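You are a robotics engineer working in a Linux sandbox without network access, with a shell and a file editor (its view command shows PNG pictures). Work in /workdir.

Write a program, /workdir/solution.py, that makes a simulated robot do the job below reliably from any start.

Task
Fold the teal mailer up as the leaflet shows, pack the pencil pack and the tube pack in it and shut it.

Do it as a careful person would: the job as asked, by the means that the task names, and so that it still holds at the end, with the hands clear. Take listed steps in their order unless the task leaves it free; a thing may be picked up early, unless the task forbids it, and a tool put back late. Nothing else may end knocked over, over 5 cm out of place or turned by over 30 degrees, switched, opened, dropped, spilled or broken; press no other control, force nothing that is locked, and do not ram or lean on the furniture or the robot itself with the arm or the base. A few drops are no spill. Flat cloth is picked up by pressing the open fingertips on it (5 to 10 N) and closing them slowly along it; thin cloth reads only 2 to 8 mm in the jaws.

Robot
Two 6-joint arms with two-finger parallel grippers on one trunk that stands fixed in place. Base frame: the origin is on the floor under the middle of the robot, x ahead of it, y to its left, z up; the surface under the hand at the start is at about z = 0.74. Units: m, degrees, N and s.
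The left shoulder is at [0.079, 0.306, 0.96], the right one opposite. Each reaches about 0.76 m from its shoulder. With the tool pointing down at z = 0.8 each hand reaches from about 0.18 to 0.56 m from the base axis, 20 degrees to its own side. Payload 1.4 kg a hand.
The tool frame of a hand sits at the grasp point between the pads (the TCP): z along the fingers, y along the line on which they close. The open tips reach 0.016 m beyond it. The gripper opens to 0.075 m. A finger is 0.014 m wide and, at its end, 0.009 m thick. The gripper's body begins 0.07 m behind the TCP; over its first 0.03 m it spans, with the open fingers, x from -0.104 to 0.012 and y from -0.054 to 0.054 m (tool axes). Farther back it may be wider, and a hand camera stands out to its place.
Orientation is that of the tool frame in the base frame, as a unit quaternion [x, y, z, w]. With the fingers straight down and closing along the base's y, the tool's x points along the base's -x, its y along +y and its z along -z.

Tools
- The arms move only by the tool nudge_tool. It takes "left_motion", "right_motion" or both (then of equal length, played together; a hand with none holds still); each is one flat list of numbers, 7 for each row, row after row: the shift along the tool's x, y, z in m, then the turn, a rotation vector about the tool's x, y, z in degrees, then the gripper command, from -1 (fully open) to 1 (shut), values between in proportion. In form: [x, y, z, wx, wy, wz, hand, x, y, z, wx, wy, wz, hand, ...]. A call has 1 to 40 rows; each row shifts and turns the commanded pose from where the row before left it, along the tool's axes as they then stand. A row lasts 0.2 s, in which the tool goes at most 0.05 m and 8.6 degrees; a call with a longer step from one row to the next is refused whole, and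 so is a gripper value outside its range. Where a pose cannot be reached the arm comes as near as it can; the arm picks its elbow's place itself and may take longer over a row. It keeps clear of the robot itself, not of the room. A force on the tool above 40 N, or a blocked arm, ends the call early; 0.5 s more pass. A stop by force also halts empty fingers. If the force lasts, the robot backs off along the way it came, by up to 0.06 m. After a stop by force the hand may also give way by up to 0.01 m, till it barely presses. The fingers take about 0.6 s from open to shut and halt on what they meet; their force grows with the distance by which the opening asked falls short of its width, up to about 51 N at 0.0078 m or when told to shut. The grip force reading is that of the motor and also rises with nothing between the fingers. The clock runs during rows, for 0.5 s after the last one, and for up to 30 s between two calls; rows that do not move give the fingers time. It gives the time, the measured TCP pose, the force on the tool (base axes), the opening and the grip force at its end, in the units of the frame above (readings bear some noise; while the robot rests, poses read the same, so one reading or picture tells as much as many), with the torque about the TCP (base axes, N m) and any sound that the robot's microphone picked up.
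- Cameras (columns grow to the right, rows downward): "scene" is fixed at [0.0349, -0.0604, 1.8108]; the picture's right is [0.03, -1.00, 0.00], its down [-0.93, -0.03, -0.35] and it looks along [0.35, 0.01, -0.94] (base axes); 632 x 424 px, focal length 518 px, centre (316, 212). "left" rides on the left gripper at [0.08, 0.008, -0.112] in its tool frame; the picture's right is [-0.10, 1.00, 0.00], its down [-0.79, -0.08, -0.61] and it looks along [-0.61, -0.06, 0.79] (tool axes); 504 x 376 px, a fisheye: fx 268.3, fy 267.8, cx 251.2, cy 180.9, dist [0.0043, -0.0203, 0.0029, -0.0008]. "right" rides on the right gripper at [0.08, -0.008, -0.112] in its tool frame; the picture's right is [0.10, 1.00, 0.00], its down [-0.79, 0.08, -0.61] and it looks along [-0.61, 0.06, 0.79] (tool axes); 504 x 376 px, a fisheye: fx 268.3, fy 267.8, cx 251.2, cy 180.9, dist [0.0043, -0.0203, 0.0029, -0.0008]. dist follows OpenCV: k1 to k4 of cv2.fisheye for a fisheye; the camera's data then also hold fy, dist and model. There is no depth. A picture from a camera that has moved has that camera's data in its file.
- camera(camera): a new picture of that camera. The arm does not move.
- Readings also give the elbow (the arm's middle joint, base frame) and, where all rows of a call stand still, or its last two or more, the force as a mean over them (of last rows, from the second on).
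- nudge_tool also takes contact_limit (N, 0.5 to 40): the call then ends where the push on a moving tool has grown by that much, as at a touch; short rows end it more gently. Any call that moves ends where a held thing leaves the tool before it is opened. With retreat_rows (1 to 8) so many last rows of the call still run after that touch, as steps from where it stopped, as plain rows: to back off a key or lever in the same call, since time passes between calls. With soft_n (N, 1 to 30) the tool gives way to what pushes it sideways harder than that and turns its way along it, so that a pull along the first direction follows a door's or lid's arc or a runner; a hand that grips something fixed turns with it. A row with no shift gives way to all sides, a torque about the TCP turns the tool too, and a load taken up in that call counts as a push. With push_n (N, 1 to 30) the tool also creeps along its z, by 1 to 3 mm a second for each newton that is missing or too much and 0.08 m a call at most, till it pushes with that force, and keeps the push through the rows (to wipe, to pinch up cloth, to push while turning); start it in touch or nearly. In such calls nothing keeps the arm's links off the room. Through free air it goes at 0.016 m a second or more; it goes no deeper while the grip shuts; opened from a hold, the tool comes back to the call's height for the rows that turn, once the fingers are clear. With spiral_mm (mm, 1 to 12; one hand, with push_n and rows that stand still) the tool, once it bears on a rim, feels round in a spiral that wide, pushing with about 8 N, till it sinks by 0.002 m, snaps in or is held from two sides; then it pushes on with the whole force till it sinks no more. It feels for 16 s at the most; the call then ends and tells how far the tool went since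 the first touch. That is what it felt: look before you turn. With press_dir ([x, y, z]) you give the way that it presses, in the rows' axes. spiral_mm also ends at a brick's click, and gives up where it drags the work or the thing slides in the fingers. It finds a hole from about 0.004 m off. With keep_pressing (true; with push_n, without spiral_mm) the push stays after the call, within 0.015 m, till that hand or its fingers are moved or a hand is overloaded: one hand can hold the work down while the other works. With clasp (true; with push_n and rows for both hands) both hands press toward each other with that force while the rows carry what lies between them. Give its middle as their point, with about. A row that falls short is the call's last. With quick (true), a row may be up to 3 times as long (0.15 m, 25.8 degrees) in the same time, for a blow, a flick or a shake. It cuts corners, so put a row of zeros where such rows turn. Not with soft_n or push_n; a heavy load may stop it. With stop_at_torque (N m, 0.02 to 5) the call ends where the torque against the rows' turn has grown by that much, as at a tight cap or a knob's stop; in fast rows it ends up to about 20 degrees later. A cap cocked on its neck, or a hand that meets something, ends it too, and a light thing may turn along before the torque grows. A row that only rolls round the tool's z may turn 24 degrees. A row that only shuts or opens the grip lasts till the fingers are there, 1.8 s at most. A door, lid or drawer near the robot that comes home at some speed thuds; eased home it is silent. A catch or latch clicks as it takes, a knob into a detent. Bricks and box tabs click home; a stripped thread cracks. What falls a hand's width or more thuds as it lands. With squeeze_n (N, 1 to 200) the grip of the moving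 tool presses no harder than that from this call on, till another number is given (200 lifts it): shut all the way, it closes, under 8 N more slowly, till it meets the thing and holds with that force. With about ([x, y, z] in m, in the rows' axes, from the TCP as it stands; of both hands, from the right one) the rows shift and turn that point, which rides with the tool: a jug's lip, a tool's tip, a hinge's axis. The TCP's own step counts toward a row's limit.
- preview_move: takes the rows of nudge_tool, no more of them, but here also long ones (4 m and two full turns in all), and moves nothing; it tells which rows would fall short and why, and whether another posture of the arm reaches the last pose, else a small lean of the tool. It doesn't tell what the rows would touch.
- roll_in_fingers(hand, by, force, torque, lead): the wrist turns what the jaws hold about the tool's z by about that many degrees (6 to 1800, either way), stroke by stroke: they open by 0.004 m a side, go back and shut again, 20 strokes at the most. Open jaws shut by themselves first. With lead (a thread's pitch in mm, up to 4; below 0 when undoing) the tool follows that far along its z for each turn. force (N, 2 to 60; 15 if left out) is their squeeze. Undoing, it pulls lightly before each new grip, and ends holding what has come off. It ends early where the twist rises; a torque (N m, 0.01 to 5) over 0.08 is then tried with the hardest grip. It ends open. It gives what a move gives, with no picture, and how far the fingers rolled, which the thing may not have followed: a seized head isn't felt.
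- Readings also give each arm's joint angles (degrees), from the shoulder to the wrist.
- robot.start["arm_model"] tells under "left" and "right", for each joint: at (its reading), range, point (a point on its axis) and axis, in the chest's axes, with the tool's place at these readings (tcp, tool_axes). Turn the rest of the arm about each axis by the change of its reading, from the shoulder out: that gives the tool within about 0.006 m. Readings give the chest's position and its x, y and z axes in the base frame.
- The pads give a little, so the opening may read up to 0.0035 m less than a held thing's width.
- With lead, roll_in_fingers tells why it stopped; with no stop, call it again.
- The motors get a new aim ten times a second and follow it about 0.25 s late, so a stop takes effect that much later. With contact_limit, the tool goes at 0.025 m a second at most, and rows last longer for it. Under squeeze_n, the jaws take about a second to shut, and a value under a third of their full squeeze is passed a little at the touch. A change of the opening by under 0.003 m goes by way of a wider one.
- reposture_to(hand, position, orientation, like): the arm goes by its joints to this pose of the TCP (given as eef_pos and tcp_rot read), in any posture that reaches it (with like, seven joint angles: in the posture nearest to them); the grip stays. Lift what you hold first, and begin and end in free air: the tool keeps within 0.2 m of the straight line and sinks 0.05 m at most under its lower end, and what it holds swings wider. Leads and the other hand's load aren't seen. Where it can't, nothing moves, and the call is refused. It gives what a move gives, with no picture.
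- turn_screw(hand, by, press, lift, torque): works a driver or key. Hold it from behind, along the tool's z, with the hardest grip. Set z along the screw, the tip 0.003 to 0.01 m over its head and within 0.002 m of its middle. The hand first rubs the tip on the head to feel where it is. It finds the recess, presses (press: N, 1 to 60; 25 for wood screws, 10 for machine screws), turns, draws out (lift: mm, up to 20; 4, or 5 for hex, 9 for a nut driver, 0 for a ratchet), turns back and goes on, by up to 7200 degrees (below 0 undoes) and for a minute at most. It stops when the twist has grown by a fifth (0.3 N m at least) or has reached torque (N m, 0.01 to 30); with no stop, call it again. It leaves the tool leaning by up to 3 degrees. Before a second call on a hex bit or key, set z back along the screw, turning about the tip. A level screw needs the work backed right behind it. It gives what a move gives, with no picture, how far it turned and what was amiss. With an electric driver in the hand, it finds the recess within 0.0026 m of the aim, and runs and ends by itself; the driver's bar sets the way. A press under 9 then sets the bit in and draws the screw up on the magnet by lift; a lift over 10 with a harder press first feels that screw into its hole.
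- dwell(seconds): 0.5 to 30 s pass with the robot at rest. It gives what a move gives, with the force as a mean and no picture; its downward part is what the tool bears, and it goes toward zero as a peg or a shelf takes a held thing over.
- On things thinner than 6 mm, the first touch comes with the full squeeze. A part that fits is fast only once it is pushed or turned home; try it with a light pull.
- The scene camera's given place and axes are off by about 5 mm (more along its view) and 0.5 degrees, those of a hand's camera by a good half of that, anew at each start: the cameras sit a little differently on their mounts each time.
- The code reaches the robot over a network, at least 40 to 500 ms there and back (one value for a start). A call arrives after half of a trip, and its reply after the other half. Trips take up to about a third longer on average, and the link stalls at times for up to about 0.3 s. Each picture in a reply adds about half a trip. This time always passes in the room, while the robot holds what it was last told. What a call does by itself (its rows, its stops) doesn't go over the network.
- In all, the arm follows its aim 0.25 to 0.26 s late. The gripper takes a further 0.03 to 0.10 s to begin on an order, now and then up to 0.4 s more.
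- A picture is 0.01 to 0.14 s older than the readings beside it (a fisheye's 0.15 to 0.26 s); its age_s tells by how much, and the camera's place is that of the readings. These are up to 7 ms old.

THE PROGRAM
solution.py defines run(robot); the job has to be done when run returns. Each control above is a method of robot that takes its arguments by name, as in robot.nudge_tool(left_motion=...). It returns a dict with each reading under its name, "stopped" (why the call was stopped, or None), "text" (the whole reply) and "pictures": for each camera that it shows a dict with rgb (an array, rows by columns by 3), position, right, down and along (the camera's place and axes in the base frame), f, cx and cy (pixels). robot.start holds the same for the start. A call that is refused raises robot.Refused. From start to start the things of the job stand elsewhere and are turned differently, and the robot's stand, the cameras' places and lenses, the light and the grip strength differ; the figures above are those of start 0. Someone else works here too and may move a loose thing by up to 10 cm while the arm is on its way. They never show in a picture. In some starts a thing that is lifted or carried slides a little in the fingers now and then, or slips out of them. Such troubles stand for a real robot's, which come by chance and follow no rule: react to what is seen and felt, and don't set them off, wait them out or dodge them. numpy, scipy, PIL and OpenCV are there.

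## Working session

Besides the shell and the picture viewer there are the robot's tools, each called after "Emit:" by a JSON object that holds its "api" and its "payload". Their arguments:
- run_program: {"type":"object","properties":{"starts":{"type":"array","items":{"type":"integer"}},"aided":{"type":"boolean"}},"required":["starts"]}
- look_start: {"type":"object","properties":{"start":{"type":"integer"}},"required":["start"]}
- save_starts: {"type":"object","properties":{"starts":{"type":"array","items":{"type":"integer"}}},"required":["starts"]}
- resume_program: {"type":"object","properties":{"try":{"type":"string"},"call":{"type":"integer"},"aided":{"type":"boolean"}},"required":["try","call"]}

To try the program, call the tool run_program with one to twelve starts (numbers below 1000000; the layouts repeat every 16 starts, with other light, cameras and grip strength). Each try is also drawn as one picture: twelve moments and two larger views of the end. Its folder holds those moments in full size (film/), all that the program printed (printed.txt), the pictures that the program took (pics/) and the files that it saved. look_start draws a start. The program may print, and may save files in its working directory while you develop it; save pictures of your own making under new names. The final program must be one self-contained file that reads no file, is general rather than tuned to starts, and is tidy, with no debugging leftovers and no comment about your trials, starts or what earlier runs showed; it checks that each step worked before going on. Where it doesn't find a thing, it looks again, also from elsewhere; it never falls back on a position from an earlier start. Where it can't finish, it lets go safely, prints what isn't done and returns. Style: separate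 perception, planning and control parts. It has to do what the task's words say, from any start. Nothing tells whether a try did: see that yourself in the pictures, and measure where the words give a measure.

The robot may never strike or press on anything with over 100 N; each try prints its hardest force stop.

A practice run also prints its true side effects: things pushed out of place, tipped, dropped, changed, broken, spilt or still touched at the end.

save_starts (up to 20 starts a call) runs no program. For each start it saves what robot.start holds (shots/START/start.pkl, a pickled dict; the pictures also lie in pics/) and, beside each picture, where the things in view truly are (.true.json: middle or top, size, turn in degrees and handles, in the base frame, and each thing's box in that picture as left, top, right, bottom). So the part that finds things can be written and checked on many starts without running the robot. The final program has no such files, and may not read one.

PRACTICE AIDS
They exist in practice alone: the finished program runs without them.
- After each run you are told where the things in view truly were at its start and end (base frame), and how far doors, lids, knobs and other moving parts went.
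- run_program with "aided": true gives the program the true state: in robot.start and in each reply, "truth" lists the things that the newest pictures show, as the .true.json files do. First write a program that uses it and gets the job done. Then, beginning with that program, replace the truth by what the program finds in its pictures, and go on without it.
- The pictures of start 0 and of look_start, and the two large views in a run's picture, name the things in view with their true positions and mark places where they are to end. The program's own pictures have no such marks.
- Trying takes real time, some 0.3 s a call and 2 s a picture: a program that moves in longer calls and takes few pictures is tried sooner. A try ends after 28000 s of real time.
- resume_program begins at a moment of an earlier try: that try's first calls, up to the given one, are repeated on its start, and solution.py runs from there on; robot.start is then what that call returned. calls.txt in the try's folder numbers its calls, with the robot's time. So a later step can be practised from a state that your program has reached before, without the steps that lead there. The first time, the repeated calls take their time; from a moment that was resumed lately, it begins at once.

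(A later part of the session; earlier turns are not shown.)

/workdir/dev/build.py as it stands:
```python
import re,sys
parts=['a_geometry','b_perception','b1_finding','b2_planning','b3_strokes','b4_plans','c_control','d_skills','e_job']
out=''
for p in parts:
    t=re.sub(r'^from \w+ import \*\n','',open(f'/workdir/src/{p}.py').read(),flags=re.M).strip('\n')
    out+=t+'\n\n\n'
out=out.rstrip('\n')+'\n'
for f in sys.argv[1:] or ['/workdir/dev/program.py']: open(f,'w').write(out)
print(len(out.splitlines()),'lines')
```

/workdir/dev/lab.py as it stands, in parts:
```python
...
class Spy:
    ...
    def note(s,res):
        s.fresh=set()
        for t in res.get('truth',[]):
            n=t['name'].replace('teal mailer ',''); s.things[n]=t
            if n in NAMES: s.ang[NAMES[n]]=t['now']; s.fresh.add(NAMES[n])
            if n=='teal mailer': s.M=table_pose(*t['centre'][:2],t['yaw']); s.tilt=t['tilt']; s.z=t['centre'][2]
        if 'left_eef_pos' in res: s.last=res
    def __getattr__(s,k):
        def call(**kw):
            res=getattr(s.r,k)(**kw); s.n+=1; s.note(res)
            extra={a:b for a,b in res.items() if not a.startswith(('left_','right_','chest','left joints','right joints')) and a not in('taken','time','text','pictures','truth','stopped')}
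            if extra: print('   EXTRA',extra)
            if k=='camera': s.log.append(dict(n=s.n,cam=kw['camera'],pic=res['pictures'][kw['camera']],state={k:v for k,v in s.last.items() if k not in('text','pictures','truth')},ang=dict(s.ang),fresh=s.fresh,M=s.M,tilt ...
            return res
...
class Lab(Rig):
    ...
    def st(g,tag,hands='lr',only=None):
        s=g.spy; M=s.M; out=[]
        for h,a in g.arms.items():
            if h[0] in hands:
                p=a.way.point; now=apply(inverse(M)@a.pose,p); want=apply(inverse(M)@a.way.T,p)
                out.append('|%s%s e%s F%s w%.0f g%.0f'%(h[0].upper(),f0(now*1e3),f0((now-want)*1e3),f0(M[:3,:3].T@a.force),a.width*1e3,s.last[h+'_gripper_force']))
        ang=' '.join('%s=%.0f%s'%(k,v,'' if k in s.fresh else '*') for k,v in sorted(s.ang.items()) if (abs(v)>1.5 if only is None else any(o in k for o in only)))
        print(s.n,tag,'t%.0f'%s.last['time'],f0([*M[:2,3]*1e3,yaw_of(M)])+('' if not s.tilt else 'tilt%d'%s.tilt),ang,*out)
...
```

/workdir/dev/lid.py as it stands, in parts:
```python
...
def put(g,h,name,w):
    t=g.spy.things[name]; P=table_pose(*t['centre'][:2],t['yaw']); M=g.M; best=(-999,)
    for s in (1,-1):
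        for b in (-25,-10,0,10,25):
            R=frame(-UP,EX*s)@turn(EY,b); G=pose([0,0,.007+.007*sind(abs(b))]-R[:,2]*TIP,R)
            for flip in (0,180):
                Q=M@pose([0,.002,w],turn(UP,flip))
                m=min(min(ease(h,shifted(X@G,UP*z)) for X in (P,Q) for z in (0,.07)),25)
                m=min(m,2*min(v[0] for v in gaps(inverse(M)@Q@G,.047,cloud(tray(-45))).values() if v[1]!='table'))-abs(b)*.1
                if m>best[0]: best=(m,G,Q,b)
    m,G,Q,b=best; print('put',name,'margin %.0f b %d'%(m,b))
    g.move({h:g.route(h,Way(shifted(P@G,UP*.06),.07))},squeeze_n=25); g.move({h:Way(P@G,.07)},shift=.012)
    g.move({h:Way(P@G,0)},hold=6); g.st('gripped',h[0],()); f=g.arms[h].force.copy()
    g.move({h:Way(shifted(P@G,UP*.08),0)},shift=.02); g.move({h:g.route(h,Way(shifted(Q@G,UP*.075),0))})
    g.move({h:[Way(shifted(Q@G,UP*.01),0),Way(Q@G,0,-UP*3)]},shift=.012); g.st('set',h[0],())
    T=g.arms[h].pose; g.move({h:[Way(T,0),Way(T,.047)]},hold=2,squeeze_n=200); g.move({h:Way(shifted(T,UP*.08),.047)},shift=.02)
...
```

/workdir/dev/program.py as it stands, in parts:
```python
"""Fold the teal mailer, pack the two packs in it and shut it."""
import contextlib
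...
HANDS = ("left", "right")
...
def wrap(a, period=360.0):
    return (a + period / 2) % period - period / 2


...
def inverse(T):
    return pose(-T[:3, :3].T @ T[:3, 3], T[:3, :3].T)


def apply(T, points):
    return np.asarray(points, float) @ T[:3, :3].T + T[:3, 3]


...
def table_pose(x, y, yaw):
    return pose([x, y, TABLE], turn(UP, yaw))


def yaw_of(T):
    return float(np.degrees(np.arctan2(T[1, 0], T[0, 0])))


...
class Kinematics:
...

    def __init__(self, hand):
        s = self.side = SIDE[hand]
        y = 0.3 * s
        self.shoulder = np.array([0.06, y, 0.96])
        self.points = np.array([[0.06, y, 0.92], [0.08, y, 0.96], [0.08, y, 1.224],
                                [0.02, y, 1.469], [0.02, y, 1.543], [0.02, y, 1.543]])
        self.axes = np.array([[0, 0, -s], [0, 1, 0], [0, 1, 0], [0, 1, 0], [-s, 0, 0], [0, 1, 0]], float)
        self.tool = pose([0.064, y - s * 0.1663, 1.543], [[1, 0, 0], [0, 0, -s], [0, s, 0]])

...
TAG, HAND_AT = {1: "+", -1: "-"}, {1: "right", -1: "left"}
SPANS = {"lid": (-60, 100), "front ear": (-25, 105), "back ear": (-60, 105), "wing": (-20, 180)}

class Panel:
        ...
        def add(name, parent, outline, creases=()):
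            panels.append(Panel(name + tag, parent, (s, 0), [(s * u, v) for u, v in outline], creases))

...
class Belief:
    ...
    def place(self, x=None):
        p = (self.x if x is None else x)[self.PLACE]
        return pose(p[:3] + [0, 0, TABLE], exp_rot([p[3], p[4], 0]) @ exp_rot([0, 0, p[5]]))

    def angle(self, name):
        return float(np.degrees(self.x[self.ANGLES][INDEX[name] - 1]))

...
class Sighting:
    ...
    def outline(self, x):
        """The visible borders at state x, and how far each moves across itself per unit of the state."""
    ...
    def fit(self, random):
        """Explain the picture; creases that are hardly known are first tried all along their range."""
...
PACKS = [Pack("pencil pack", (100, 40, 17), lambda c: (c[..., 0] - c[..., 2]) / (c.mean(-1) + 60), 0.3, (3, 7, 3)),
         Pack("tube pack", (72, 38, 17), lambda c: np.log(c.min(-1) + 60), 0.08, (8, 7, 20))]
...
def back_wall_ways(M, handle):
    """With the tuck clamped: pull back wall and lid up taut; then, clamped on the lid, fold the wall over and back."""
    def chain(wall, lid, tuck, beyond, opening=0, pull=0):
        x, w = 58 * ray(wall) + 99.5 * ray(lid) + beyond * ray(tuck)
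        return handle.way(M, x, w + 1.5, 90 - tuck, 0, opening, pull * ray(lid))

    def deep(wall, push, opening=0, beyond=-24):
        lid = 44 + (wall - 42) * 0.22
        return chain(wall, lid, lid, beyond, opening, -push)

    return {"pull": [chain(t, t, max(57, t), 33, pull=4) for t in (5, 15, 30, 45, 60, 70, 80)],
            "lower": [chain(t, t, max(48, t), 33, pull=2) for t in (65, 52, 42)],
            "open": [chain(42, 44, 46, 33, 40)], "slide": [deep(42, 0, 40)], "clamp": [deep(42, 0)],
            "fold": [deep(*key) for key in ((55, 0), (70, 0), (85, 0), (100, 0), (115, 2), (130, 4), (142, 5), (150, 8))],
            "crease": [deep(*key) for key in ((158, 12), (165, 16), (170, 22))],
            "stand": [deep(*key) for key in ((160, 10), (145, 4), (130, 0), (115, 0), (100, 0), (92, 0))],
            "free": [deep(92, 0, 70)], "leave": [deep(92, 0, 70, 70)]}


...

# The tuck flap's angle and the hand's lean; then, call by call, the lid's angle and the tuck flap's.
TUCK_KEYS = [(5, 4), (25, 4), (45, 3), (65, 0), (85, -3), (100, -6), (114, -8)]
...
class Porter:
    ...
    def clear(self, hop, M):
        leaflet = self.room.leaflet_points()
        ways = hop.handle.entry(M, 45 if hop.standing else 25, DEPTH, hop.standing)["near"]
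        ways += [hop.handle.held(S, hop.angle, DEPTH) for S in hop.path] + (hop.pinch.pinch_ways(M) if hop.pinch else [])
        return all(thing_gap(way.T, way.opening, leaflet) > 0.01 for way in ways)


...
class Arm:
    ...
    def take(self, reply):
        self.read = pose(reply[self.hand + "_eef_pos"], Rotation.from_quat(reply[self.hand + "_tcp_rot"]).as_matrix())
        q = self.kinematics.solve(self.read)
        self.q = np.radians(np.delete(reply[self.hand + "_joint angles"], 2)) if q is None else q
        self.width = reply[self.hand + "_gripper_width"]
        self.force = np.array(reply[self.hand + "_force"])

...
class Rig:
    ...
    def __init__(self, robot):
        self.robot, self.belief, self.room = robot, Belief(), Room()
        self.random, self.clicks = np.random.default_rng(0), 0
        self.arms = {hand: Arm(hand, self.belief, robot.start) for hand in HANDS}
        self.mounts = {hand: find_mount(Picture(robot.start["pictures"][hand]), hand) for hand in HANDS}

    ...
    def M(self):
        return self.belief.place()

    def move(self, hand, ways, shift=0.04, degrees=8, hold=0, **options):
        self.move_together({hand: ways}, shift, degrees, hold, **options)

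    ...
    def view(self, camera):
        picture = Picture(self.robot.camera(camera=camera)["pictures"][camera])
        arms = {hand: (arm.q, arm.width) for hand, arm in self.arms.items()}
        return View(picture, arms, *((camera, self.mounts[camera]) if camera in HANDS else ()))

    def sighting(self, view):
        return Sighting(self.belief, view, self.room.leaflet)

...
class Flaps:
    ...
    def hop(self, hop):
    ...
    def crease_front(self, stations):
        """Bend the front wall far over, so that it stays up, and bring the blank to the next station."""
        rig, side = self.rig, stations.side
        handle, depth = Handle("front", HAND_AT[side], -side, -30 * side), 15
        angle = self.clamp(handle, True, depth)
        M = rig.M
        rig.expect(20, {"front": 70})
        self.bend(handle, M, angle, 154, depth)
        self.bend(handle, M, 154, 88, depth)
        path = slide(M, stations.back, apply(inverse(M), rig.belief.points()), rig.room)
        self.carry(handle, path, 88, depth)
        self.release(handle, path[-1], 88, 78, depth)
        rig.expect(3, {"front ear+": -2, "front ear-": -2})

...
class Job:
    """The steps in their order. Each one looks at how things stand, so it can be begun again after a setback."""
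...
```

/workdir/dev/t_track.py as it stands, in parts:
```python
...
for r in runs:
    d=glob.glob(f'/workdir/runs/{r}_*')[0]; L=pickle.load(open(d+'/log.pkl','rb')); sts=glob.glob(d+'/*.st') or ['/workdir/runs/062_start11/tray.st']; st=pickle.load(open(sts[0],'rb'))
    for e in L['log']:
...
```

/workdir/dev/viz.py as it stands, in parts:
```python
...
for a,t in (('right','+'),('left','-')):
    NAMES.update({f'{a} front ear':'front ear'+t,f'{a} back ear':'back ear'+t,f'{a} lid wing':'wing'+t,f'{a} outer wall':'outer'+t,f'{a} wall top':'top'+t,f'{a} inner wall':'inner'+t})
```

```bash
cd /workdir; cat > dev/harness.py <<'EOF'
"""dev harness: logs truth against belief, saves views and states"""
import sys,pickle,copyreg,time,traceback,inspect,os
sys.path.insert(0,'/workdir/dev')
import program as pg
from program import *
from PIL import Image
NAMES={'front wall':'front','back wall':'back','lid':'lid','tuck flap':'tuck'}
for a,t in (('right','+'),('left','-')):
    NAMES.update({f'{a} front ear':'front ear'+t,f'{a} back ear':'back ear'+t,f'{a} lid wing':'wing'+t,f'{a} outer wall':'outer'+t,f'{a} wall top':'top'+t,f'{a} inner wall':'inner'+t})
SHORT=lambda k:k.replace('front ear','fe').replace('back ear','be').replace('outer','out').replace('inner','in')
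def get_pack(n): return next(p for p in PACKS if p.name==n)
copyreg.pickle(Pack,lambda p:(get_pack,(p.name,)))
f0=lambda v:'['+' '.join('%.0f'%x for x in v)+']'
def overlay(s,x,o=None,match=None,scale=1.25,text=''):
    if o is None: o,_=s.outline(x); match=np.ones(len(o.pixels))
    im=s.picture.rgb.copy(); edge=cv2.Canny(s.clear.astype(np.uint8)*255,50,100)>0; im[edge]=(90,90,255)
    im=cv2.resize(im,None,fx=scale,fy=scale,interpolation=cv2.INTER_CUBIC)
    for p,m,c in zip(o.pixels,match,o.crease):
        cv2.circle(im,tuple(int(round(a)) for a in (p+.5)*scale-.5),1,((255,255,0) if not c else (255,255,255)) if m>.4 else (255,0,0),-1)
    cv2.putText(im,text,(4,14),0,.5,(255,255,0)); return im
def sheet(ims,cols,out):
    h=max(i.shape[0] for i in ims); w=max(i.shape[1] for i in ims); S=np.zeros((h*((len(ims)+cols-1)//cols),w*cols,3),np.uint8)
    for k,i in enumerate(ims): S[k//cols*h:k//cols*h+i.shape[0],k%cols*w:k%cols*w+i.shape[1]]=i
    Image.fromarray(S).save(out)
class Stop(BaseException): pass
SKIP={'move','move_together','call','_take','go','view','look','learn','attempt','run','<lambda>','<listcomp>','<genexpr>','hooked'}
def where():
    f=sys._getframe(1); out=[]
    while f:
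        if f.f_code.co_filename.endswith('program.py') and f.f_code.co_name not in SKIP: out.append((f.f_code.co_name,f.f_lineno-f.f_code.co_firstlineno))
        f=f.f_back
    return '<'.join('%s:%d'%o if k==0 else o[0] for k,o in enumerate(out[:2]))
class Spy:
    def __init__(s,r):
        s.r=r; s.start=r.start; s.n=0; s.ang={}; s.shown={}; s.M=None; s.tilt=0; s.things={}; s.last=r.start; s.Refused=r.Refused; s.rig=None
        s.file=open('log.txt','w',buffering=1); s.note(r.start); s.pics={}; s.pending=None
    def say(s,*a): print(*a,file=s.file)
    def note(s,res):
        s.fresh=set()
        for t in res.get('truth',[]):
            n=t['name'].replace('teal mailer ',''); s.things[n]=t
            if n in NAMES: s.ang[NAMES[n]]=t['now']; s.fresh.add(NAMES[n])
            if n=='teal mailer': s.M=table_pose(*t['centre'][:2],t['yaw']); s.tilt=t['tilt']
        if 'left_eef_pos' in res: s.last=res
    def packs(s):
        out=''
        for p in PACKS:
            t=s.things.get(p.name)
            if t and s.M is not None:
                c=np.array(t['centre']); l=apply(inverse(s.M),c)
                out+=' %s%s'%(p.name[:3],f0([*l*1e3,wrap(t['yaw']-yaw_of(s.M),180),t.get('tilt',0)])+'in' if np.hypot(*l[:2])<.09 else f0([*c*1e3,t['yaw'],t.get('tilt',0)]))
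        return out
    def state(s,full=False):
        if s.M is None: return ''
        ang=' '.join('%s=%.0f%s'%(SHORT(k),v,'' if k in s.fresh else '*') for k,v in sorted(s.ang.items()) if (abs(v)>1.5 if full else abs(v-s.shown.get(k,0))>1.5))
        s.shown.update({k:v for k,v in s.ang.items() if abs(v-s.shown.get(k,0))>1.5})
        pk=s.packs(); new=full or pk!=s.shown.get('pk'); s.shown['pk']=pk
        return f0([*s.M[:2,3]*1e3,yaw_of(s.M)])+('' if not s.tilt else 'tilt%d'%s.tilt)+' '+ang+(pk if new else '')
    def __getattr__(s,k):
        def call(**kw):
            try: res=getattr(s.r,k)(**kw)
            except s.r.Refused as e: s.n+=1; s.say(s.n,where(),'REFUSED',e); raise
            s.n+=1; s.note(res)
            extra={a:b for a,b in res.items() if b and not a.startswith(('left_','right_','chest','left joints','right joints')) and a not in('taken','time','text','pictures','truth')}
            if k=='camera': s.pics[kw['camera']]=(s.n,res['pictures'][kw['camera']])
            else: s.pending=(s.n,where(),[h for h in HANDS if h+'_motion' in kw],extra)
            return {a:b for a,b in res.items() if a!='truth'}
        return call
def hook(cls,name):
    def deco(fn):
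        orig=getattr(cls,name)
        def hooked(*a,**k): return fn(orig,*a,**k)
        setattr(cls,name,hooked)
    return deco
def install(cfg,spy):
    @hook(Rig,'_take')
    def _(orig,rig,reply):
        want={h:a.way for h,a in rig.arms.items()}
        try: return orig(rig,reply)
        finally:
            n,w,hands,extra=spy.pending; M=rig.M; out=[]
            for h,a in rig.arms.items():
                if h in hands or np.linalg.norm(want[h].force)>3:
                    p=want[h].point; now=apply(inverse(M)@a.pose,p); wish=apply(inverse(M)@want[h].T,p)
                    out.append('|%s%s e%s F%s w%.1f'%(h[0].upper(),f0(now*1e3),f0((now-wish)*1e3),f0(M[:3,:3].T@a.force),a.width*1e3))
            spy.say(n,w,'t%.0f'%reply['time'],spy.state(),*out,extra or '')
    @hook(Rig,'view')
    def _(orig,rig,camera):
        v=orig(rig,camera); v.n,data=spy.pics[camera]; v.camera=camera
        os.makedirs('views',exist_ok=True)
        pickle.dump(dict(data=data,arms=v.arms,hand=v.hand,mount=v.mount,belief=rig.belief,leaflet=rig.room.leaflet,ang=dict(spy.ang),fresh=spy.fresh,M=spy.M,tilt=spy.tilt,things=dict(spy.things),where=where()),open('views/%03d.pkl'%v.n,'wb'))
        return v
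    orig_track=pg.track
    def track(belief,view,*a):
        t0=time.process_time(); fit=orig_track(belief,view,*a); dt=time.process_time()-t0
        b=copy.deepcopy(belief); b.x,b.P=fit.x,fit.P; err=''
        if spy.M is not None:
            D=inverse(spy.M)@b.place()
            err='dM'+f0([*D[:2,3]*1e3,yaw_of(D)])+' '+' '.join('%s %.0f/%.0f'%(SHORT(k),b.angle(k),v) for k,v in sorted(spy.ang.items()) if abs(b.angle(k)-v)>4 and (k in spy.fresh))
        spy.say('  ',view.n,'LOOK',view.camera,where(),'good' if fit.good else 'sound' if fit.sound else 'BAD','n%.0f s%.2f a%.2f'%(fit.support,fit.share,fit.agreement),'loc'+f0(fit.x[40:43]*1e3),err,'%.1fs'%dt)
        Image.fromarray(overlay(fit.sighting,fit.x,fit.outline,fit.match,1.25 if view.hand else 1,'%d %s'%(view.n,where()))).save('views/%03d.jpg'%view.n,quality=88)
        return fit
    pg.track=track
    orig_find=pg.find_pack
    def find_pack(sighting,pack,*a,**k):
        t0=time.process_time(); P,q=orig_find(sighting,pack,*a,**k); t=spy.things.get(pack.name)
        spy.say('  ',spy.n,'PACK',pack.name,sighting.hand,where(),'q%.2f'%q,f0([*P[:3,3]*1e3,yaw_of(P)]),'err'+f0([*(P[:2,3]-t['centre'][:2])*1e3,wrap(yaw_of(P)-t['yaw'],180)]) if t else '','%.1fs'%(time.process_time()-t0))
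        return P,q
    pg.find_pack=find_pack
    @hook(Room,'chart')
    def _(orig,room,s): orig(room,s); spy.say('   ROOM edge %.3f foot %.3f'%(room.edge,room.foot),room.leaflet[:2,1].round(2))
    @hook(Porter,'plan')
    def _(orig,porter,M,goals):
        t0=time.process_time(); hop,goal=orig(porter,M,goals); d=lambda h:h and (h.name,h.hand,h.sense,h.along,h.pitch)
        spy.say('   HOP pinch',d(hop.pinch),'hold',d(hop.handle),hop.standing,hop.angle,'to',f0([*hop.path[-1][:2,3]*1e3,yaw_of(hop.path[-1])]),'goal',f0([*goal[:2,3]*1e3,yaw_of(goal)]),'margin %.0f'%hop.margin,'%.1fs'%(time.process_time()-t0))
        return hop,goal
    @hook(Setback,'__init__')
    def _(orig,e,*a):
        orig(e,*a); e.where=where()
    @hook(Job,'attempt')
    def _(orig,job,name,step):
        save(job,spy,'step%d.pkl'%job.done); line='STEP %d %s call %d t%.0f wall %.0f'%(job.done,name,spy.n,spy.last['time'],time.time()-cfg['t0'])
        spy.say(line,spy.state(True)); cfg['trail'].append('%d@%d'%(job.done,spy.n))
        if job.done>=cfg.get('until',99): raise Stop()
        def watched():
            try: return step()
            except Setback as e:
                spy.say('SETBACK',e.where,e); print('call',spy.n,e.where,spy.state(True)); cfg['setbacks']=cfg.get('setbacks',0)-1
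                if cfg['setbacks']<0: print('SETBACK',e); raise Stop()
                raise
        return orig(job,name,watched)
def save(job,spy,name):
    robot,job.rig.robot=job.rig.robot,None
    pickle.dump(dict(job=job,n=spy.n,ang=spy.ang,M=spy.M,things=spy.things),open(name,'wb')); job.rig.robot=robot
def run(robot,**cfg):
    spy=Spy(robot); cfg['t0']=time.time(); cfg['trail']=[]; install(cfg,spy)
    try:
        if cfg.get('resume'):
            d=pickle.load(open('/workdir/runs/'+cfg['resume'],'rb')); job=d['job']; job.rig.robot=spy; spy.n=d['n']
            spy.ang={**d['ang'],**spy.ang}; spy.things={**d['things'],**spy.things}; spy.M=d['M'] if spy.M is None else spy.M
            if 'left_eef_pos' in robot.start:
                for a in job.rig.arms.values(): a.take(robot.start)
            else: spy.last=dict(time=0)
        else: job=Job(spy)
        cfg.get('main',Job.run)(job)
    except Stop: pass
    except Exception:
        tb=traceback.format_exc(); spy.say(tb); print(tb[-900:])
    spy.say('END',spy.state(True)); print('END',' '.join(cfg['trail']),'n',spy.n,'t%.0f wall%.0f'%(spy.last['time'],time.time()-cfg['t0']),spy.state(True))
EOF
cat > dev/mk.sh <<'EOF'
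#!/bin/bash
# usage: mk.sh "until=2, setbacks=0"
cd /workdir; python dev/build.py
cat > solution.py <<E2
import sys; sys.path.insert(0,'/workdir/dev')
import harness
def run(robot): harness.run(robot, $1)
E2
cd dev; python -c "import harness"
EOF
chmod +x dev/mk.sh; dev/mk.sh "until=3"; grep -n "^LAY\|^PK" -A3 dev/t_plan.py | cut -c1-900; python -c "
import pickle
d=pickle.load(open('shots/11/start.pkl','rb')); print([k for k in d])"
```

```text
2201 lines
3:LAY={0:(.343,-.154,-101,.24,.67),1:(.432,.087,-90,.30,.72),2:(.414,0,67,.20,.60),3:(.352,0,-92,.25,.66),4:(.532,-.037,60,.25,.70),5:(.521,-.236,157,.31,.71),6:(.419,-.023,-88,.24,.66),7:(.317,.066,-131,.16,.59),8:(.302,-.113,-81,.20,.64),9:(.497,.101,-133,.30,.73),10:(.434,.147,-73,.25,.66),11:(.42,-.096,-115,.29,.70),12:(.364,-.069,-70,.24,.65),13:(.47,-.169,135,.30,.72),14:(.467,-.059,139,.26,.67),15:(.437,-.029,108,.18,.61)}
4:PK={0:((.491,.234,89),(.56,-.453,-72)),1:((.622,.324,5),(.609,-.161,160)),2:((.414,.299,69),(.459,-.219,69)),3:((.392,.351,69),(.495,-.21,126)),4:((.551,.3,153),(.566,-.289,9)),5:((.375,.171,87),(.605,-.475,69)),6:((.596,.212,-102),(.58,-.294,-120)),7:((.396,.304,31),(.466,-.244,23)),8:((.283,.226,-61),(.562,-.282,-2)),9:((.546,.373,124),(.508,-.16,-11)),10:((.55,.419,118),(.585,-.052,-85)),11:((.562,.269,-137),(.618,-.369,166)),12:((.457,.299,68),(.619,-.341,-15)),13:((.485,.175,-83),(.61,-.422,-37)),14:((.339,.201,-173),(.526,-.356,163)),15:((.243,.261,123),(.362,-.258,140))}
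5-fm=lambda M:'(%.2f %.2f %.0f)'%(M[0,3],M[1,3],yaw_of(M))
6-fh=lambda h:'-' if h is None else '%s %s s%d a%d p%d'%(h.name,h.hand[0],h.sense,h.along,h.pitch)
7-def setup(k):
['stopped', 'text', 'time', 'left_eef_pos', 'left_tcp_rot', 'left_force', 'left_ft_torque', 'left_gripper_width', 'left_gripper_force', 'left_joint angles', 'left_elbow', 'right_eef_pos', 'right_tcp_rot', 'right_force', 'right_ft_torque', 'right_gripper_width', 'right_gripper_force', 'right_joint angles', 'right_elbow', 'chest position', 'chest axes', 'pictures', 'arm_model']
```

Emit:
{"api": "run_program", "payload": {"starts": [11,3], "aided": true}}

```text
start 11: the program ran to its end; ended at 82 s after 26 calls; force stops 0; side effects: none; picture: runs/071_start11/film.png
truly, at the start (base frame, m): teal mailer middle [0.42, -0.096, 0.741], turned -115.0 degrees; pencil pack middle [0.562, 0.269, 0.748], turned -137.0 degrees; teal mailer inside top [0.424, -0.098, 0.743], turned -115.0 degrees; tube pack middle [0.618, -0.369, 0.748], turned 166.0 degrees; teal mailer right inner wall middle [0.343, -0.26, 0.741], turned to -0.0 degrees (shut 90.0, open 0.0); teal mailer right wall top middle [0.356, -0.232, 0.741], turned to -0.0 degrees (shut 90.0, open 0.0); teal mailer right outer wall middle [0.37, -0.202, 0.741], turned to -0.0 degrees (shut 90.0, open 0.0); teal mailer right back ear middle [0.446, -0.227, 0.741], turned to 0.0 degrees (shut 90.0, open 0.0); teal mailer right front ear middle [0.303, -0.159, 0.741], turned to -0.0 degrees (shut 90.0, open 0.0); teal mailer right lid wing middle [0.523, -0.253, 0.741], turned to 0.0 degrees (shut 90.0, open 0.0)
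truly, at the end (base frame, m): teal mailer middle [0.419, -0.096, 0.742], turned -115.0 degrees; pencil pack middle [0.421, 0.356, 0.748], turned 179.0 degrees; teal mailer inside top [0.423, -0.097, 0.743], turned -115.0 degrees; tube pack middle [0.618, -0.369, 0.748], turned 166.0 degrees; teal mailer front wall middle [0.346, -0.062, 0.743], turned to 2.1 degrees (shut 90.0, open 0.0); teal mailer left front ear middle [0.393, 0.035, 0.743], turned to 0.3 degrees (shut 90.0, open 0.0); teal mailer right front ear middle [0.302, -0.159, 0.743], turned to 0.0 degrees (shut 90.0, open 0.0); teal mailer left outer wall middle [0.469, 0.011, 0.742], turned to 0.6 degrees (shut 90.0, open 0.0); teal mailer left wall top middle [0.482, 0.04, 0.742], turned to -0.0 degrees (shut 90.0, open 0.0); teal mailer left inner wall middle [0.496, 0.069, 0.742], turned to -0.0 degrees (shut 90.0, open 0.0); teal mailer right outer wall middle [0.369, -0.202, 0.742], turned to 0.0 degrees (shut 90.0, open 0.0); teal mailer back wall middle [0.492, -0.13, 0.742], turned to -0.0 degrees (shut 90.0, open 0.0); teal mailer left back ear middle [0.536, -0.032, 0.742], turned to 0.0 degrees (shut 90.0, open 0.0); teal mailer right wall top middle [0.356, -0.231, 0.742], turned to -0.0 degrees (shut 90.0, open 0.0); teal mailer right back ear middle [0.445, -0.226, 0.742], turned to -0.0 degrees (shut 90.0, open 0.0); teal mailer right inner wall middle [0.342, -0.26, 0.742], turned to -0.0 degrees (shut 90.0, open 0.0)
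truly, parts that move: teal mailer right inner wall turns from 90 (shut) to 0 (open) degrees: -0 at the start, -0 to -0 on the way, -0 at the end; teal mailer right wall top turns from 90 (shut) to 0 (open) degrees: -0 at the start, -0 to -0 on the way, -0 at the end; teal mailer right outer wall turns from 90 (shut) to 0 (open) degrees: -0 at the start, -0 to -0 on the way, 0 at the end; teal mailer right back ear turns from 90 (shut) to 0 (open) degrees: 0 at the start, 0 to 0 on the way, -0 at the end; teal mailer right front ear turns from 90 (shut) to 0 (open) degrees: -0 at the start, -0 to -0 on the way, 0 at the end; teal mailer right lid wing turns from 90 (shut) to 0 (open) degrees: 0 at the start, 0 to 0 on the way, 0 at the end; teal mailer front wall turns from 90 (shut) to 0 (open) degrees: 0 at the start, 0 to 2.1 on the way, 2.1 at the end; teal mailer back wall turns from 90 (shut) to 0 (open) degrees: -0 at the start, -0 to -0 on the way, -0 at the end
call 26 need:2<clamp [419 -96 -115] front=2 pen[421 356 748 179 0] tub[618 -369 748 166 0]
SETBACK the front flap lies too low to be clamped
END 0@0 1@4 n 26 t82 wall168 [419 -96 -115] front=2 pen[421 356 748 179 0] tub[618 -369 748 166 0]

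start 3: the program ran to its end; ended at 53 s after 12 calls; force stops 0; side effects: pencil pack is still touched; picture: runs/071_start3/film.png
truly, at the start (base frame, m): teal mailer middle [0.352, -0.003, 0.741], turned -92.0 degrees; pencil pack middle [0.392, 0.351, 0.748], turned 69.0 degrees; teal mailer inside top [0.356, -0.003, 0.743], turned -92.0 degrees; tube pack middle [0.495, -0.21, 0.748], turned 126.0 degrees; teal mailer left inner wall middle [0.357, 0.178, 0.741], turned to -0.0 degrees (shut 90.0, open 0.0); teal mailer left wall top middle [0.357, 0.147, 0.741], turned to -0.0 degrees (shut 90.0, open 0.0); teal mailer left outer wall middle [0.356, 0.114, 0.741], turned to -0.0 degrees (shut 90.0, open 0.0); teal mailer left back ear middle [0.434, 0.102, 0.741], turned to 0.0 degrees (shut 90.0, open 0.0); teal mailer left front ear middle [0.276, 0.106, 0.741], turned to -0.0 degrees (shut 90.0, open 0.0); teal mailer left lid wing middle [0.515, 0.09, 0.741], turned to 0.0 degrees (shut 90.0, open 0.0); teal mailer back wall middle [0.433, -0.006, 0.741], turned to -0.0 degrees (shut 90.0, open 0.0); teal mailer front wall middle [0.272, -0.001, 0.741], turned to 0.0 degrees (shut 90.0, open 0.0); teal mailer lid middle [0.511, -0.008, 0.741], turned to -0.0 degrees (shut 90.0, open 0.0); teal mailer right inner wall middle [0.347, -0.184, 0.741], turned to -0.0 degrees (shut 90.0, open 0.0); teal mailer tuck flap middle [0.587, -0.01, 0.741], turned to -0.0 degrees (shut 90.0, open 0.0); teal mailer right back ear middle [0.428, -0.113, 0.741], turned to 0.0 degrees (shut 90.0, open 0.0)
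truly, at the end (base frame, m): teal mailer middle [0.352, -0.003, 0.741], turned -92.0 degrees; pencil pack middle [0.426, 0.45, 0.748], turned -1.0 degrees; teal mailer inside top [0.356, -0.003, 0.743], turned -92.0 degrees; tube pack middle [0.495, -0.21, 0.748], turned 126.0 degrees; teal mailer right inner wall middle [0.347, -0.184, 0.741], turned to -0.0 degrees (shut 90.0, open 0.0); teal mailer right wall top middle [0.348, -0.153, 0.741], turned to -0.0 degrees (shut 90.0, open 0.0); teal mailer left inner wall middle [0.357, 0.178, 0.741], turned to -0.0 degrees (shut 90.0, open 0.0); teal mailer right outer wall middle [0.349, -0.121, 0.741], turned to -0.0 degrees (shut 90.0, open 0.0); teal mailer right front ear middle [0.27, -0.108, 0.741], turned to -0.0 degrees (shut 90.0, open 0.0); teal mailer left wall top middle [0.357, 0.147, 0.741], turned to -0.0 degrees (shut 90.0, open 0.0); teal mailer right back ear middle [0.428, -0.113, 0.741], turned to 0.0 degrees (shut 90.0, open 0.0); teal mailer left outer wall middle [0.356, 0.114, 0.741], turned to -0.0 degrees (shut 90.0, open 0.0); teal mailer left back ear middle [0.434, 0.102, 0.741], turned to 0.0 degrees (shut 90.0, open 0.0); teal mailer right lid wing middle [0.509, -0.106, 0.741], turned to 0.0 degrees (shut 90.0, open 0.0); teal mailer front wall middle [0.272, -0.001, 0.741], turned to 0.0 degrees (shut 90.0, open 0.0); teal mailer left lid wing middle [0.515, 0.09, 0.741], turned to 0.0 degrees (shut 90.0, open 0.0)
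truly, parts that move: teal mailer left inner wall turns from 90 (shut) to 0 (open) degrees: -0 at the start, -0 to -0 on the way, -0 at the end; teal mailer left wall top turns from 90 (shut) to 0 (open) degrees: -0 at the start, -0 to -0 on the way, -0 at the end; teal mailer left outer wall turns from 90 (shut) to 0 (open) degrees: -0 at the start, -0 to -0 on the way, -0 at the end; teal mailer left back ear turns from 90 (shut) to 0 (open) degrees: 0 at the start, 0 to 0 on the way, 0 at the end; teal mailer left front ear turns from 90 (shut) to 0 (open) degrees: -0 at the start, -0 to -0 on the way, -0 at the end; teal mailer left lid wing turns from 90 (shut) to 0 (open) degrees: 0 at the start, 0 to 0 on the way, 0 at the end; teal mailer back wall turns from 90 (shut) to 0 (open) degrees: -0 at the start, -0 to -0 on the way, -0 at the end; teal mailer front wall turns from 90 (shut) to 0 (open) degrees: 0 at the start, 0 to 0 on the way, 0 at the end
call 12 need:2<park [352 -3 -92]  pen[426 450 748 -1 0] tub[495 -210 748 126 0]
SETBACK stopped in row 7 (left hand): the held thing left the tool; the commanded pose is now the measured one
END 0@0 1@4 n 12 t53 wall117 [352 -3 -92]  pen[426 450 748 -1 0] tub[495 -210 748 126 0]
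```

```bash
cd /workdir/runs; cat 071_start11/log.txt; cat 071_start3/log.txt; cat 071_start3/calls.txt | cut -c1-200 | tail -5
```

```text
STEP 0 find the things call 0 t0 wall 0 [420 -96 -115]  pen[562 269 748 -137 0] tub[618 -369 748 166 0]
1 retire:5<find_things t3 [420 -96 -115]  |L[300 270 234] e[0 -0 0] F[1 0 1] w75.0 |R[300 -267 234] e[0 3 -0] F[1 -0 -1] w74.9 
   ROOM edge 0.296 foot 0.705 [ 0.14 -0.31]
   2 LOOK scene find_things:10 good n119 s0.96 a0.99 loc[0 0 0] dM[9 2 0]  2.2s
   4 LOOK right find_things:10 good n124 s0.96 a0.99 loc[0 -0 0] dM[6 -0 -0]  1.5s
   3 LOOK left find_things:10 good n64 s0.95 a0.99 loc[0 -1 -0] dM[4 -2 -0]  1.5s
   ROOM edge 0.296 foot 0.701 [ 0.14 -0.3 ]
   4 PACK pencil pack None find:9<find_things q0.95 [553 262 740 42] err[-9 -7 -1] 3.7s
   4 PACK pencil pack right find:9<find_things q0.11 [170 -88 740 90] err[-392 -357 47] 3.7s
   4 PACK pencil pack left find:9<find_things q0.26 [509 260 740 140] err[-53 -9 -83] 5.0s
   4 PACK tube pack None find:9<find_things q1.00 [614 -370 740 168] err[-4 -1 2] 5.0s
   4 PACK tube pack right find:9<find_things q0.59 [174 9 740 56] err[-444 378 70] 5.6s
   4 PACK tube pack left find:9<find_things q0.60 [313 307 740 72] err[-305 676 86] 3.3s
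STEP 1 stand the front wall call 4 t3 wall 50 [420 -96 -115]  pen[562 269 748 -137 0] tub[618 -369 748 166 0]
   HOP pinch ('front', 'right', -1, 60, -20) hold ('front', 'right', -1, 30, 0) False 88 to [376 -100 -175] goal [376 -100 -175] margin 10 0.3s
5 park:7<clear_the_way t37 [420 -96 -115]  |L[-387 -26 83] e[-2 2 1] F[1 -4 -0] w69.8 
   6 PACK pencil pack left spot:1<park q0.96 [555 268 740 42] err[-7 -1 -1] 1.5s
7 park:7<clear_the_way t41 [420 -96 -115]  |L[-390 -38 -10] e[1 -8 -11] F[2 -3 2] w69.8 
8 park:7<clear_the_way t42 [420 -96 -115]  |L[-391 -35 -8] e[0 -5 -7] F[-1 2 -1] w69.8 
9 park:7<clear_the_way t46 [420 -96 -115]  pen[562 271 748 -138 0] tub[618 -369 748 166 0] |L[-391 -34 -8] e[-0 -4 -7] F[1 -0 0] w38.4 
10 park:7<clear_the_way t47 [420 -96 -115]  pen[560 271 830 -138 0] tub[618 -369 748 166 0] |L[-391 -33 74] e[-0 -3 -5] F[1 -3 -1] w38.4 
11 park:7<clear_the_way t50 [420 -96 -115]  pen[427 356 834 180 2] tub[618 -369 748 166 0] |L[-415 -195 82] e[1 -1 -1] F[-1 3 -1] w38.4 
12 park:7<clear_the_way t52 [420 -96 -115]  pen[422 356 754 180 2] tub[618 -369 748 166 0] |L[-411 -202 1] e[5 -7 -6] F[0 -1 -0] w38.4 
13 park:7<clear_the_way t54 [420 -96 -115]  pen[421 356 748 179 0] tub[618 -369 748 166 0] |L[-411 -204 -1] e[0 -2 -1] F[-0 1 0] w48.6 
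14 park:7<clear_the_way t55 [420 -96 -115]  |L[-411 -203 75] e[-0 -1 -0] F[-1 -0 -2] w48.6 
15 retire:5<bring t58 [420 -96 -115]  |L[-285 -263 235] e[0 -1 1] F[1 -1 0] w75.1 
16 approach:4<pinch t61 [420 -96 -115]  |R[-60 -34 21] e[-0 -2 -1] F[-0 -0 0] w74.9 
   17 LOOK right approach:5<pinch good n81 s0.84 a0.99 loc[-0 -2 -1] dM[1 -4 -1]  1.6s
18 pinch:4<hop t64 [420 -96 -115]  |R[-63 -32 10] e[-3 0 -0] F[2 0 1] w74.9 
19 pinch:6<hop t66 [420 -96 -115]  |R[-62 -34 5] e[-2 -1 2] F[-1 1 4] w74.8 
20 pinch:7<hop t68 [420 -96 -115]  |R[-60 -37 -1] e[0 -3 -3] F[0 3 27] w74.7 
21 pinch:10<hop t70 [419 -95 -115]  |R[-59 -39 -2] e[1 -2 -1] F[1 2 28] w67.9 
22 pinch:13<hop t73 [419 -95 -115] front=2 |R[-57 -29 -8] e[3 11 -7] F[0 1 26] w50.7 
23 pinch:16<hop t75 [419 -95 -115]  |R[-59 -41 7] e[1 -4 10] F[0 -2 17] w74.0 
24 pinch:17<hop t78 [419 -96 -115]  |R[-61 -38 67] e[-1 -2 -3] F[0 0 -1] w75.1 
25 approach:4<clamp t82 [419 -96 -115]  |R[-30 -134 15] e[-0 -1 -0] F[-1 -0 0] w36.1 
   26 LOOK right approach:5<clamp good n98 s0.90 a0.98 loc[-0 -1 -1] dM[-2 -4 -1]  2.2s
SETBACK need:2<clamp the front flap lies too low to be clamped
END [419 -96 -115] front=2 pen[421 356 748 179 0] tub[618 -369 748 166 0]
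STEP 0 find the things call 0 t0 wall 0 [352 -3 -92]  pen[392 351 748 69 0] tub[495 -210 748 126 0]
1 retire:5<find_things t2 [352 -3 -92]  |L[301 270 234] e[1 -0 -0] F[0 -1 -0] w74.9 |R[301 -270 236] e[1 0 2] F[-2 -1 -1] w75.3 
   ROOM edge 0.244 foot 0.661 [ 0.16 -0.29]
   2 LOOK scene find_things:10 good n165 s0.97 a0.99 loc[0 0 0] dM[-4 -5 1]  2.6s
   4 LOOK right find_things:10 good n135 s0.96 a0.99 loc[-0 0 -0] dM[2 -1 1]  1.7s
   3 LOOK left find_things:10 good n136 s0.97 a0.99 loc[0 -1 1] dM[-0 -1 1]  1.6s
   ROOM edge 0.252 foot 0.661 [ 0.16 -0.29]
   4 PACK pencil pack None find:9<find_things q0.11 [207 -591 740 172] err[-185 -942 -77] 3.6s
   4 PACK pencil pack right find:9<find_things q0.57 [379 327 740 62] err[-13 -24 -7] 3.3s
   4 PACK pencil pack left find:9<find_things q0.95 [388 352 740 70] err[-4 1 1] 4.0s
   4 PACK tube pack None find:9<find_things q1.00 [497 -208 740 126] err[2 2 0] 4.8s
   4 PACK tube pack right find:9<find_things q1.00 [499 -207 740 126] err[4 3 0] 4.7s
   4 PACK tube pack left find:9<find_things q0.62 [283 133 740 149] err[-212 343 23] 4.4s
STEP 1 stand the front wall call 4 t2 wall 47 [352 -3 -92]  pen[392 351 748 69 0] tub[495 -210 748 126 0]
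   HOP pinch ('inner-', 'left', -1, -30, 0) hold ('inner-', 'left', -1, 0, 0) False 62 to [424 0 -46] goal [360 100 -5] margin 20 6.4s
5 park:7<clear_the_way t38 [352 -3 -92]  |L[-355 28 79] e[0 -2 -2] F[-0 0 0] w69.9 
   6 PACK pencil pack left spot:1<park q0.94 [386 354 740 69] err[-6 3 0] 1.6s
7 park:7<clear_the_way t42 [352 -3 -92]  |L[-359 24 -2] e[-1 -4 -2] F[-0 -2 6] w69.8 
8 park:7<clear_the_way t42 [352 -3 -92]  |L[-358 24 3] e[-1 -3 -2] F[-0 1 -0] w69.9 
9 park:7<clear_the_way t46 [352 -3 -92]  pen[391 352 749 69 0] tub[495 -210 748 126 0] |L[-359 27 5] e[-2 -1 1] F[-0 1 0] w38.5 
10 park:7<clear_the_way t48 [352 -3 -92]  pen[392 352 828 69 1] tub[495 -210 748 126 0] |L[-358 28 85] e[-1 -0 1] F[-0 -1 -1] w38.5 
11 park:7<clear_the_way t51 [352 -3 -92]  pen[428 457 824 0 1] tub[495 -210 748 126 0] |L[-465 61 80] e[-1 1 -1] F[1 -1 0] w38.5 
12 park:7<clear_the_way t53 [352 -3 -92]  pen[426 450 748 -1 0] tub[495 -210 748 126 0] |L[-466 59 16] e[-2 -2 10] F[0 1 0] w5.5 {'stopped': 'stopped in row 7 (left hand): the held thing left the tool; the commanded pose is now the measured one', 'stopped in row 7 (left hand)': 'the held thing left the tool; the commanded pose is now the measured one'}
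SETBACK need:2<park stopped in row 7 (left hand): the held thing left the tool; the commanded pose is now the measured one
END [352 -3 -92]  pen[426 450 748 -1 0] tub[495 -210 748 126 0]
8 42.5 s nudge_tool
9 46.1 s nudge_tool
10 47.6 s nudge_tool
11 50.7 s nudge_tool
12 53.1 s nudge_tool
```

```bash
cd /workdir; sed -n 1,45p dev/ops2.py; grep -h -i "pinch\|press\|squeez\|tip\|lift" runs/044*/printed.txt runs/040*/printed.txt | cut -c1-200 | head -50
```

```text
from feas import *
class Section:
    """x outward from a crease, w up; the hand closes across the crease"""
    def __init__(s,name,h,sign,along,beta=0):
        H,o,s.L,_=FLAP[name]; s.name,s.h,s.beta=name,h,beta; s.out=np.r_[o,0.]; ax=np.cross(s.out,UP); s.cam=ax*sign; s.H=np.r_[H,0]+ax*along; s.sg=ysign(s.out,s.cam)
    def pt(s,off): return np.array([0,s.sg*off,TIP])
    def way(s,M,x,w,lean,off=0,op=None,F=(0,0),beta=0):
        return reach(M,s.H+s.out*x+UP*w,lean_R(s.out,s.cam,lean)@turn(EY,beta),s.pt(off),op,s.out*F[0]+UP*F[1])
    def now(s,g,M,off):
        d=here(g,s.h,M,s.pt(off))-s.H; return d@s.out,d[2]
    def lean(s,g,M):
        y=(inverse(M)@g.arms[s.h].pose)[:3,1]*s.sg; return -np.degrees(np.arctan2(y[2],y@s.out))
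    def held(s,M,t,r,up=0,N=0,op=0.):
        return s.way(M,r*cosd(t),CARD/2+up+r*sind(t),90-t,0,op,(0,-N),s.beta)
def best_pinch(M,name,hands=HANDS,N=26):
    res=[]
    for h in hands:
        for sg in (1,-1):
            for a in FLAP[name][3]:
                s=Section(name,h,sg,a); res.append((min([ease(h,s.way(M,.02,0,l).T,-UP*N) for l in (3,-20,-40)]+[ease(h,s.way(M,.02,.07,0).T)]),s))
    m,s=max(res,key=lambda r:r[0]); print('pinch',name,s.h,s.cam,s.H,'margin %.0f'%m); return s
def best_clamp(name,path,hands=HANDS,betas=(0,)):
    res=[]
    for h in hands:
        for sg in (1,-1):
            for a in FLAP[name][3]:
                for b in betas:
                    s=Section(name,h,sg,a,b); res.append((min([ease(h,s.held(M,t,s.L-.02).T) for M,t in path]+[ease(h,s.way(path[0][0],s.L+.012,w,38,.026,beta=b).T) for w in (0,.07)]),s))
    m,s=max(res,key=lambda r:r[0]); print('clamp',name,s.h,s.cam,s.H,s.beta,'margin %.0f'%m); return s
def pinch2(g,s,amax=42,N=26,S=12,a0=-2.5,steps_=1):
    h=s.h; arm=g.arms[h]; M=g.M; d=OPEN; x=s.L+.006-d-FINGER; off=lambda dd:-(dd/2+FINGER)
    g.move({h:g.route(h,s.way(M,x,.07,-a0,off(d),d))+[s.way(M,x,.022,-a0,off(d))]}); g.look(h); M=g.M
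    g.move({h:s.way(M,x,.010,-a0,off(d))},shift=.004); x-=(s.now(g,M,off(d))[0]-x)*.7
    g.move({h:s.way(M,x,.003,-a0,off(d),F=(0,-1))},shift=.002); g.st('touch',h[0])
    x,w=s.now(g,M,off(d)); g.move({h:[s.way(M,x,.002,-a0,off(d),F=(0,-N))]}); g.st('press lean %.1f'%s.lean(g,M),h[0])
    x,w=s.now(g,M,off(d)); g.move({h:s.way(M,x,w,-a0,off(d-.005),s.L-.005,(0,-N))},squeeze_n=S,hold=4); g.st('squeeze lean %.1f'%s.lean(g,M),h[0])
    for a in np.linspace(a0,amax,steps_+1)[1:]:
        x,w=s.now(g,M,off(arm.width)); g.move({h:s.way(M,x,w,-a,off(arm.width),s.L-.006,(0,-N))},degrees=4); g.st('lift lean %.1f'%s.lean(g,M),h[0])
    o=off(arm.width); x,w=s.now(g,M,o)
    g.move({h:s.way(M,x,w,-amax,o,d,(0,-N*.5))},hold=2,squeeze_n=200)
    g.move({h:[s.way(M,x,.003,-amax,o),s.way(M,x,.025,5-amax,o),s.way(M,x,.08,0,o)]},shift=.02); g.st('open',h[0])
def clamp(g,s,t0,depth=.018,lean=38,gap=.036):
    h=s.h; arm=g.arms[h]; M=g.M; r=s.L-depth; low=gap/2+FINGER
    ex,ew=s.L*cosd(t0)+.0015*sind(t0),s.L*sind(t0)
    w=max(.004,ew-depth*cosd(lean)-FINGER*sind(lean)-.002); x=ex-depth*sind(lean)+FINGER*cosd(lean)+.002
pinch tuck right [1. 0. 0.] [0.035 0.209 0.   ] margin 39
37 press lean 0.8 t79 [381 -33 -180] front=78 front ear+=-2* front ear-=-2* outer+=-2 |R[39 187 -1] e[4 3 -3] F[0 -2 30] w74 g0
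38 squeeze lean 0.9 t81 [380 -34 -180] front=78 front ear+=-2* front ear-=-2* outer+=-2 |R[38 188 -2] e[4 2 -1] F[1 -3 31] w70 g11
39 lift lean -46.8 t84 [380 -34 -180] front=78 front ear+=-2* front ear-=-2* outer+=-2 tuck=69 |R[38 180 -7] e[4 -9 -5] F[3 -1 27] w55 g8
```

View /workdir/runs/071_start11/views/017.jpg

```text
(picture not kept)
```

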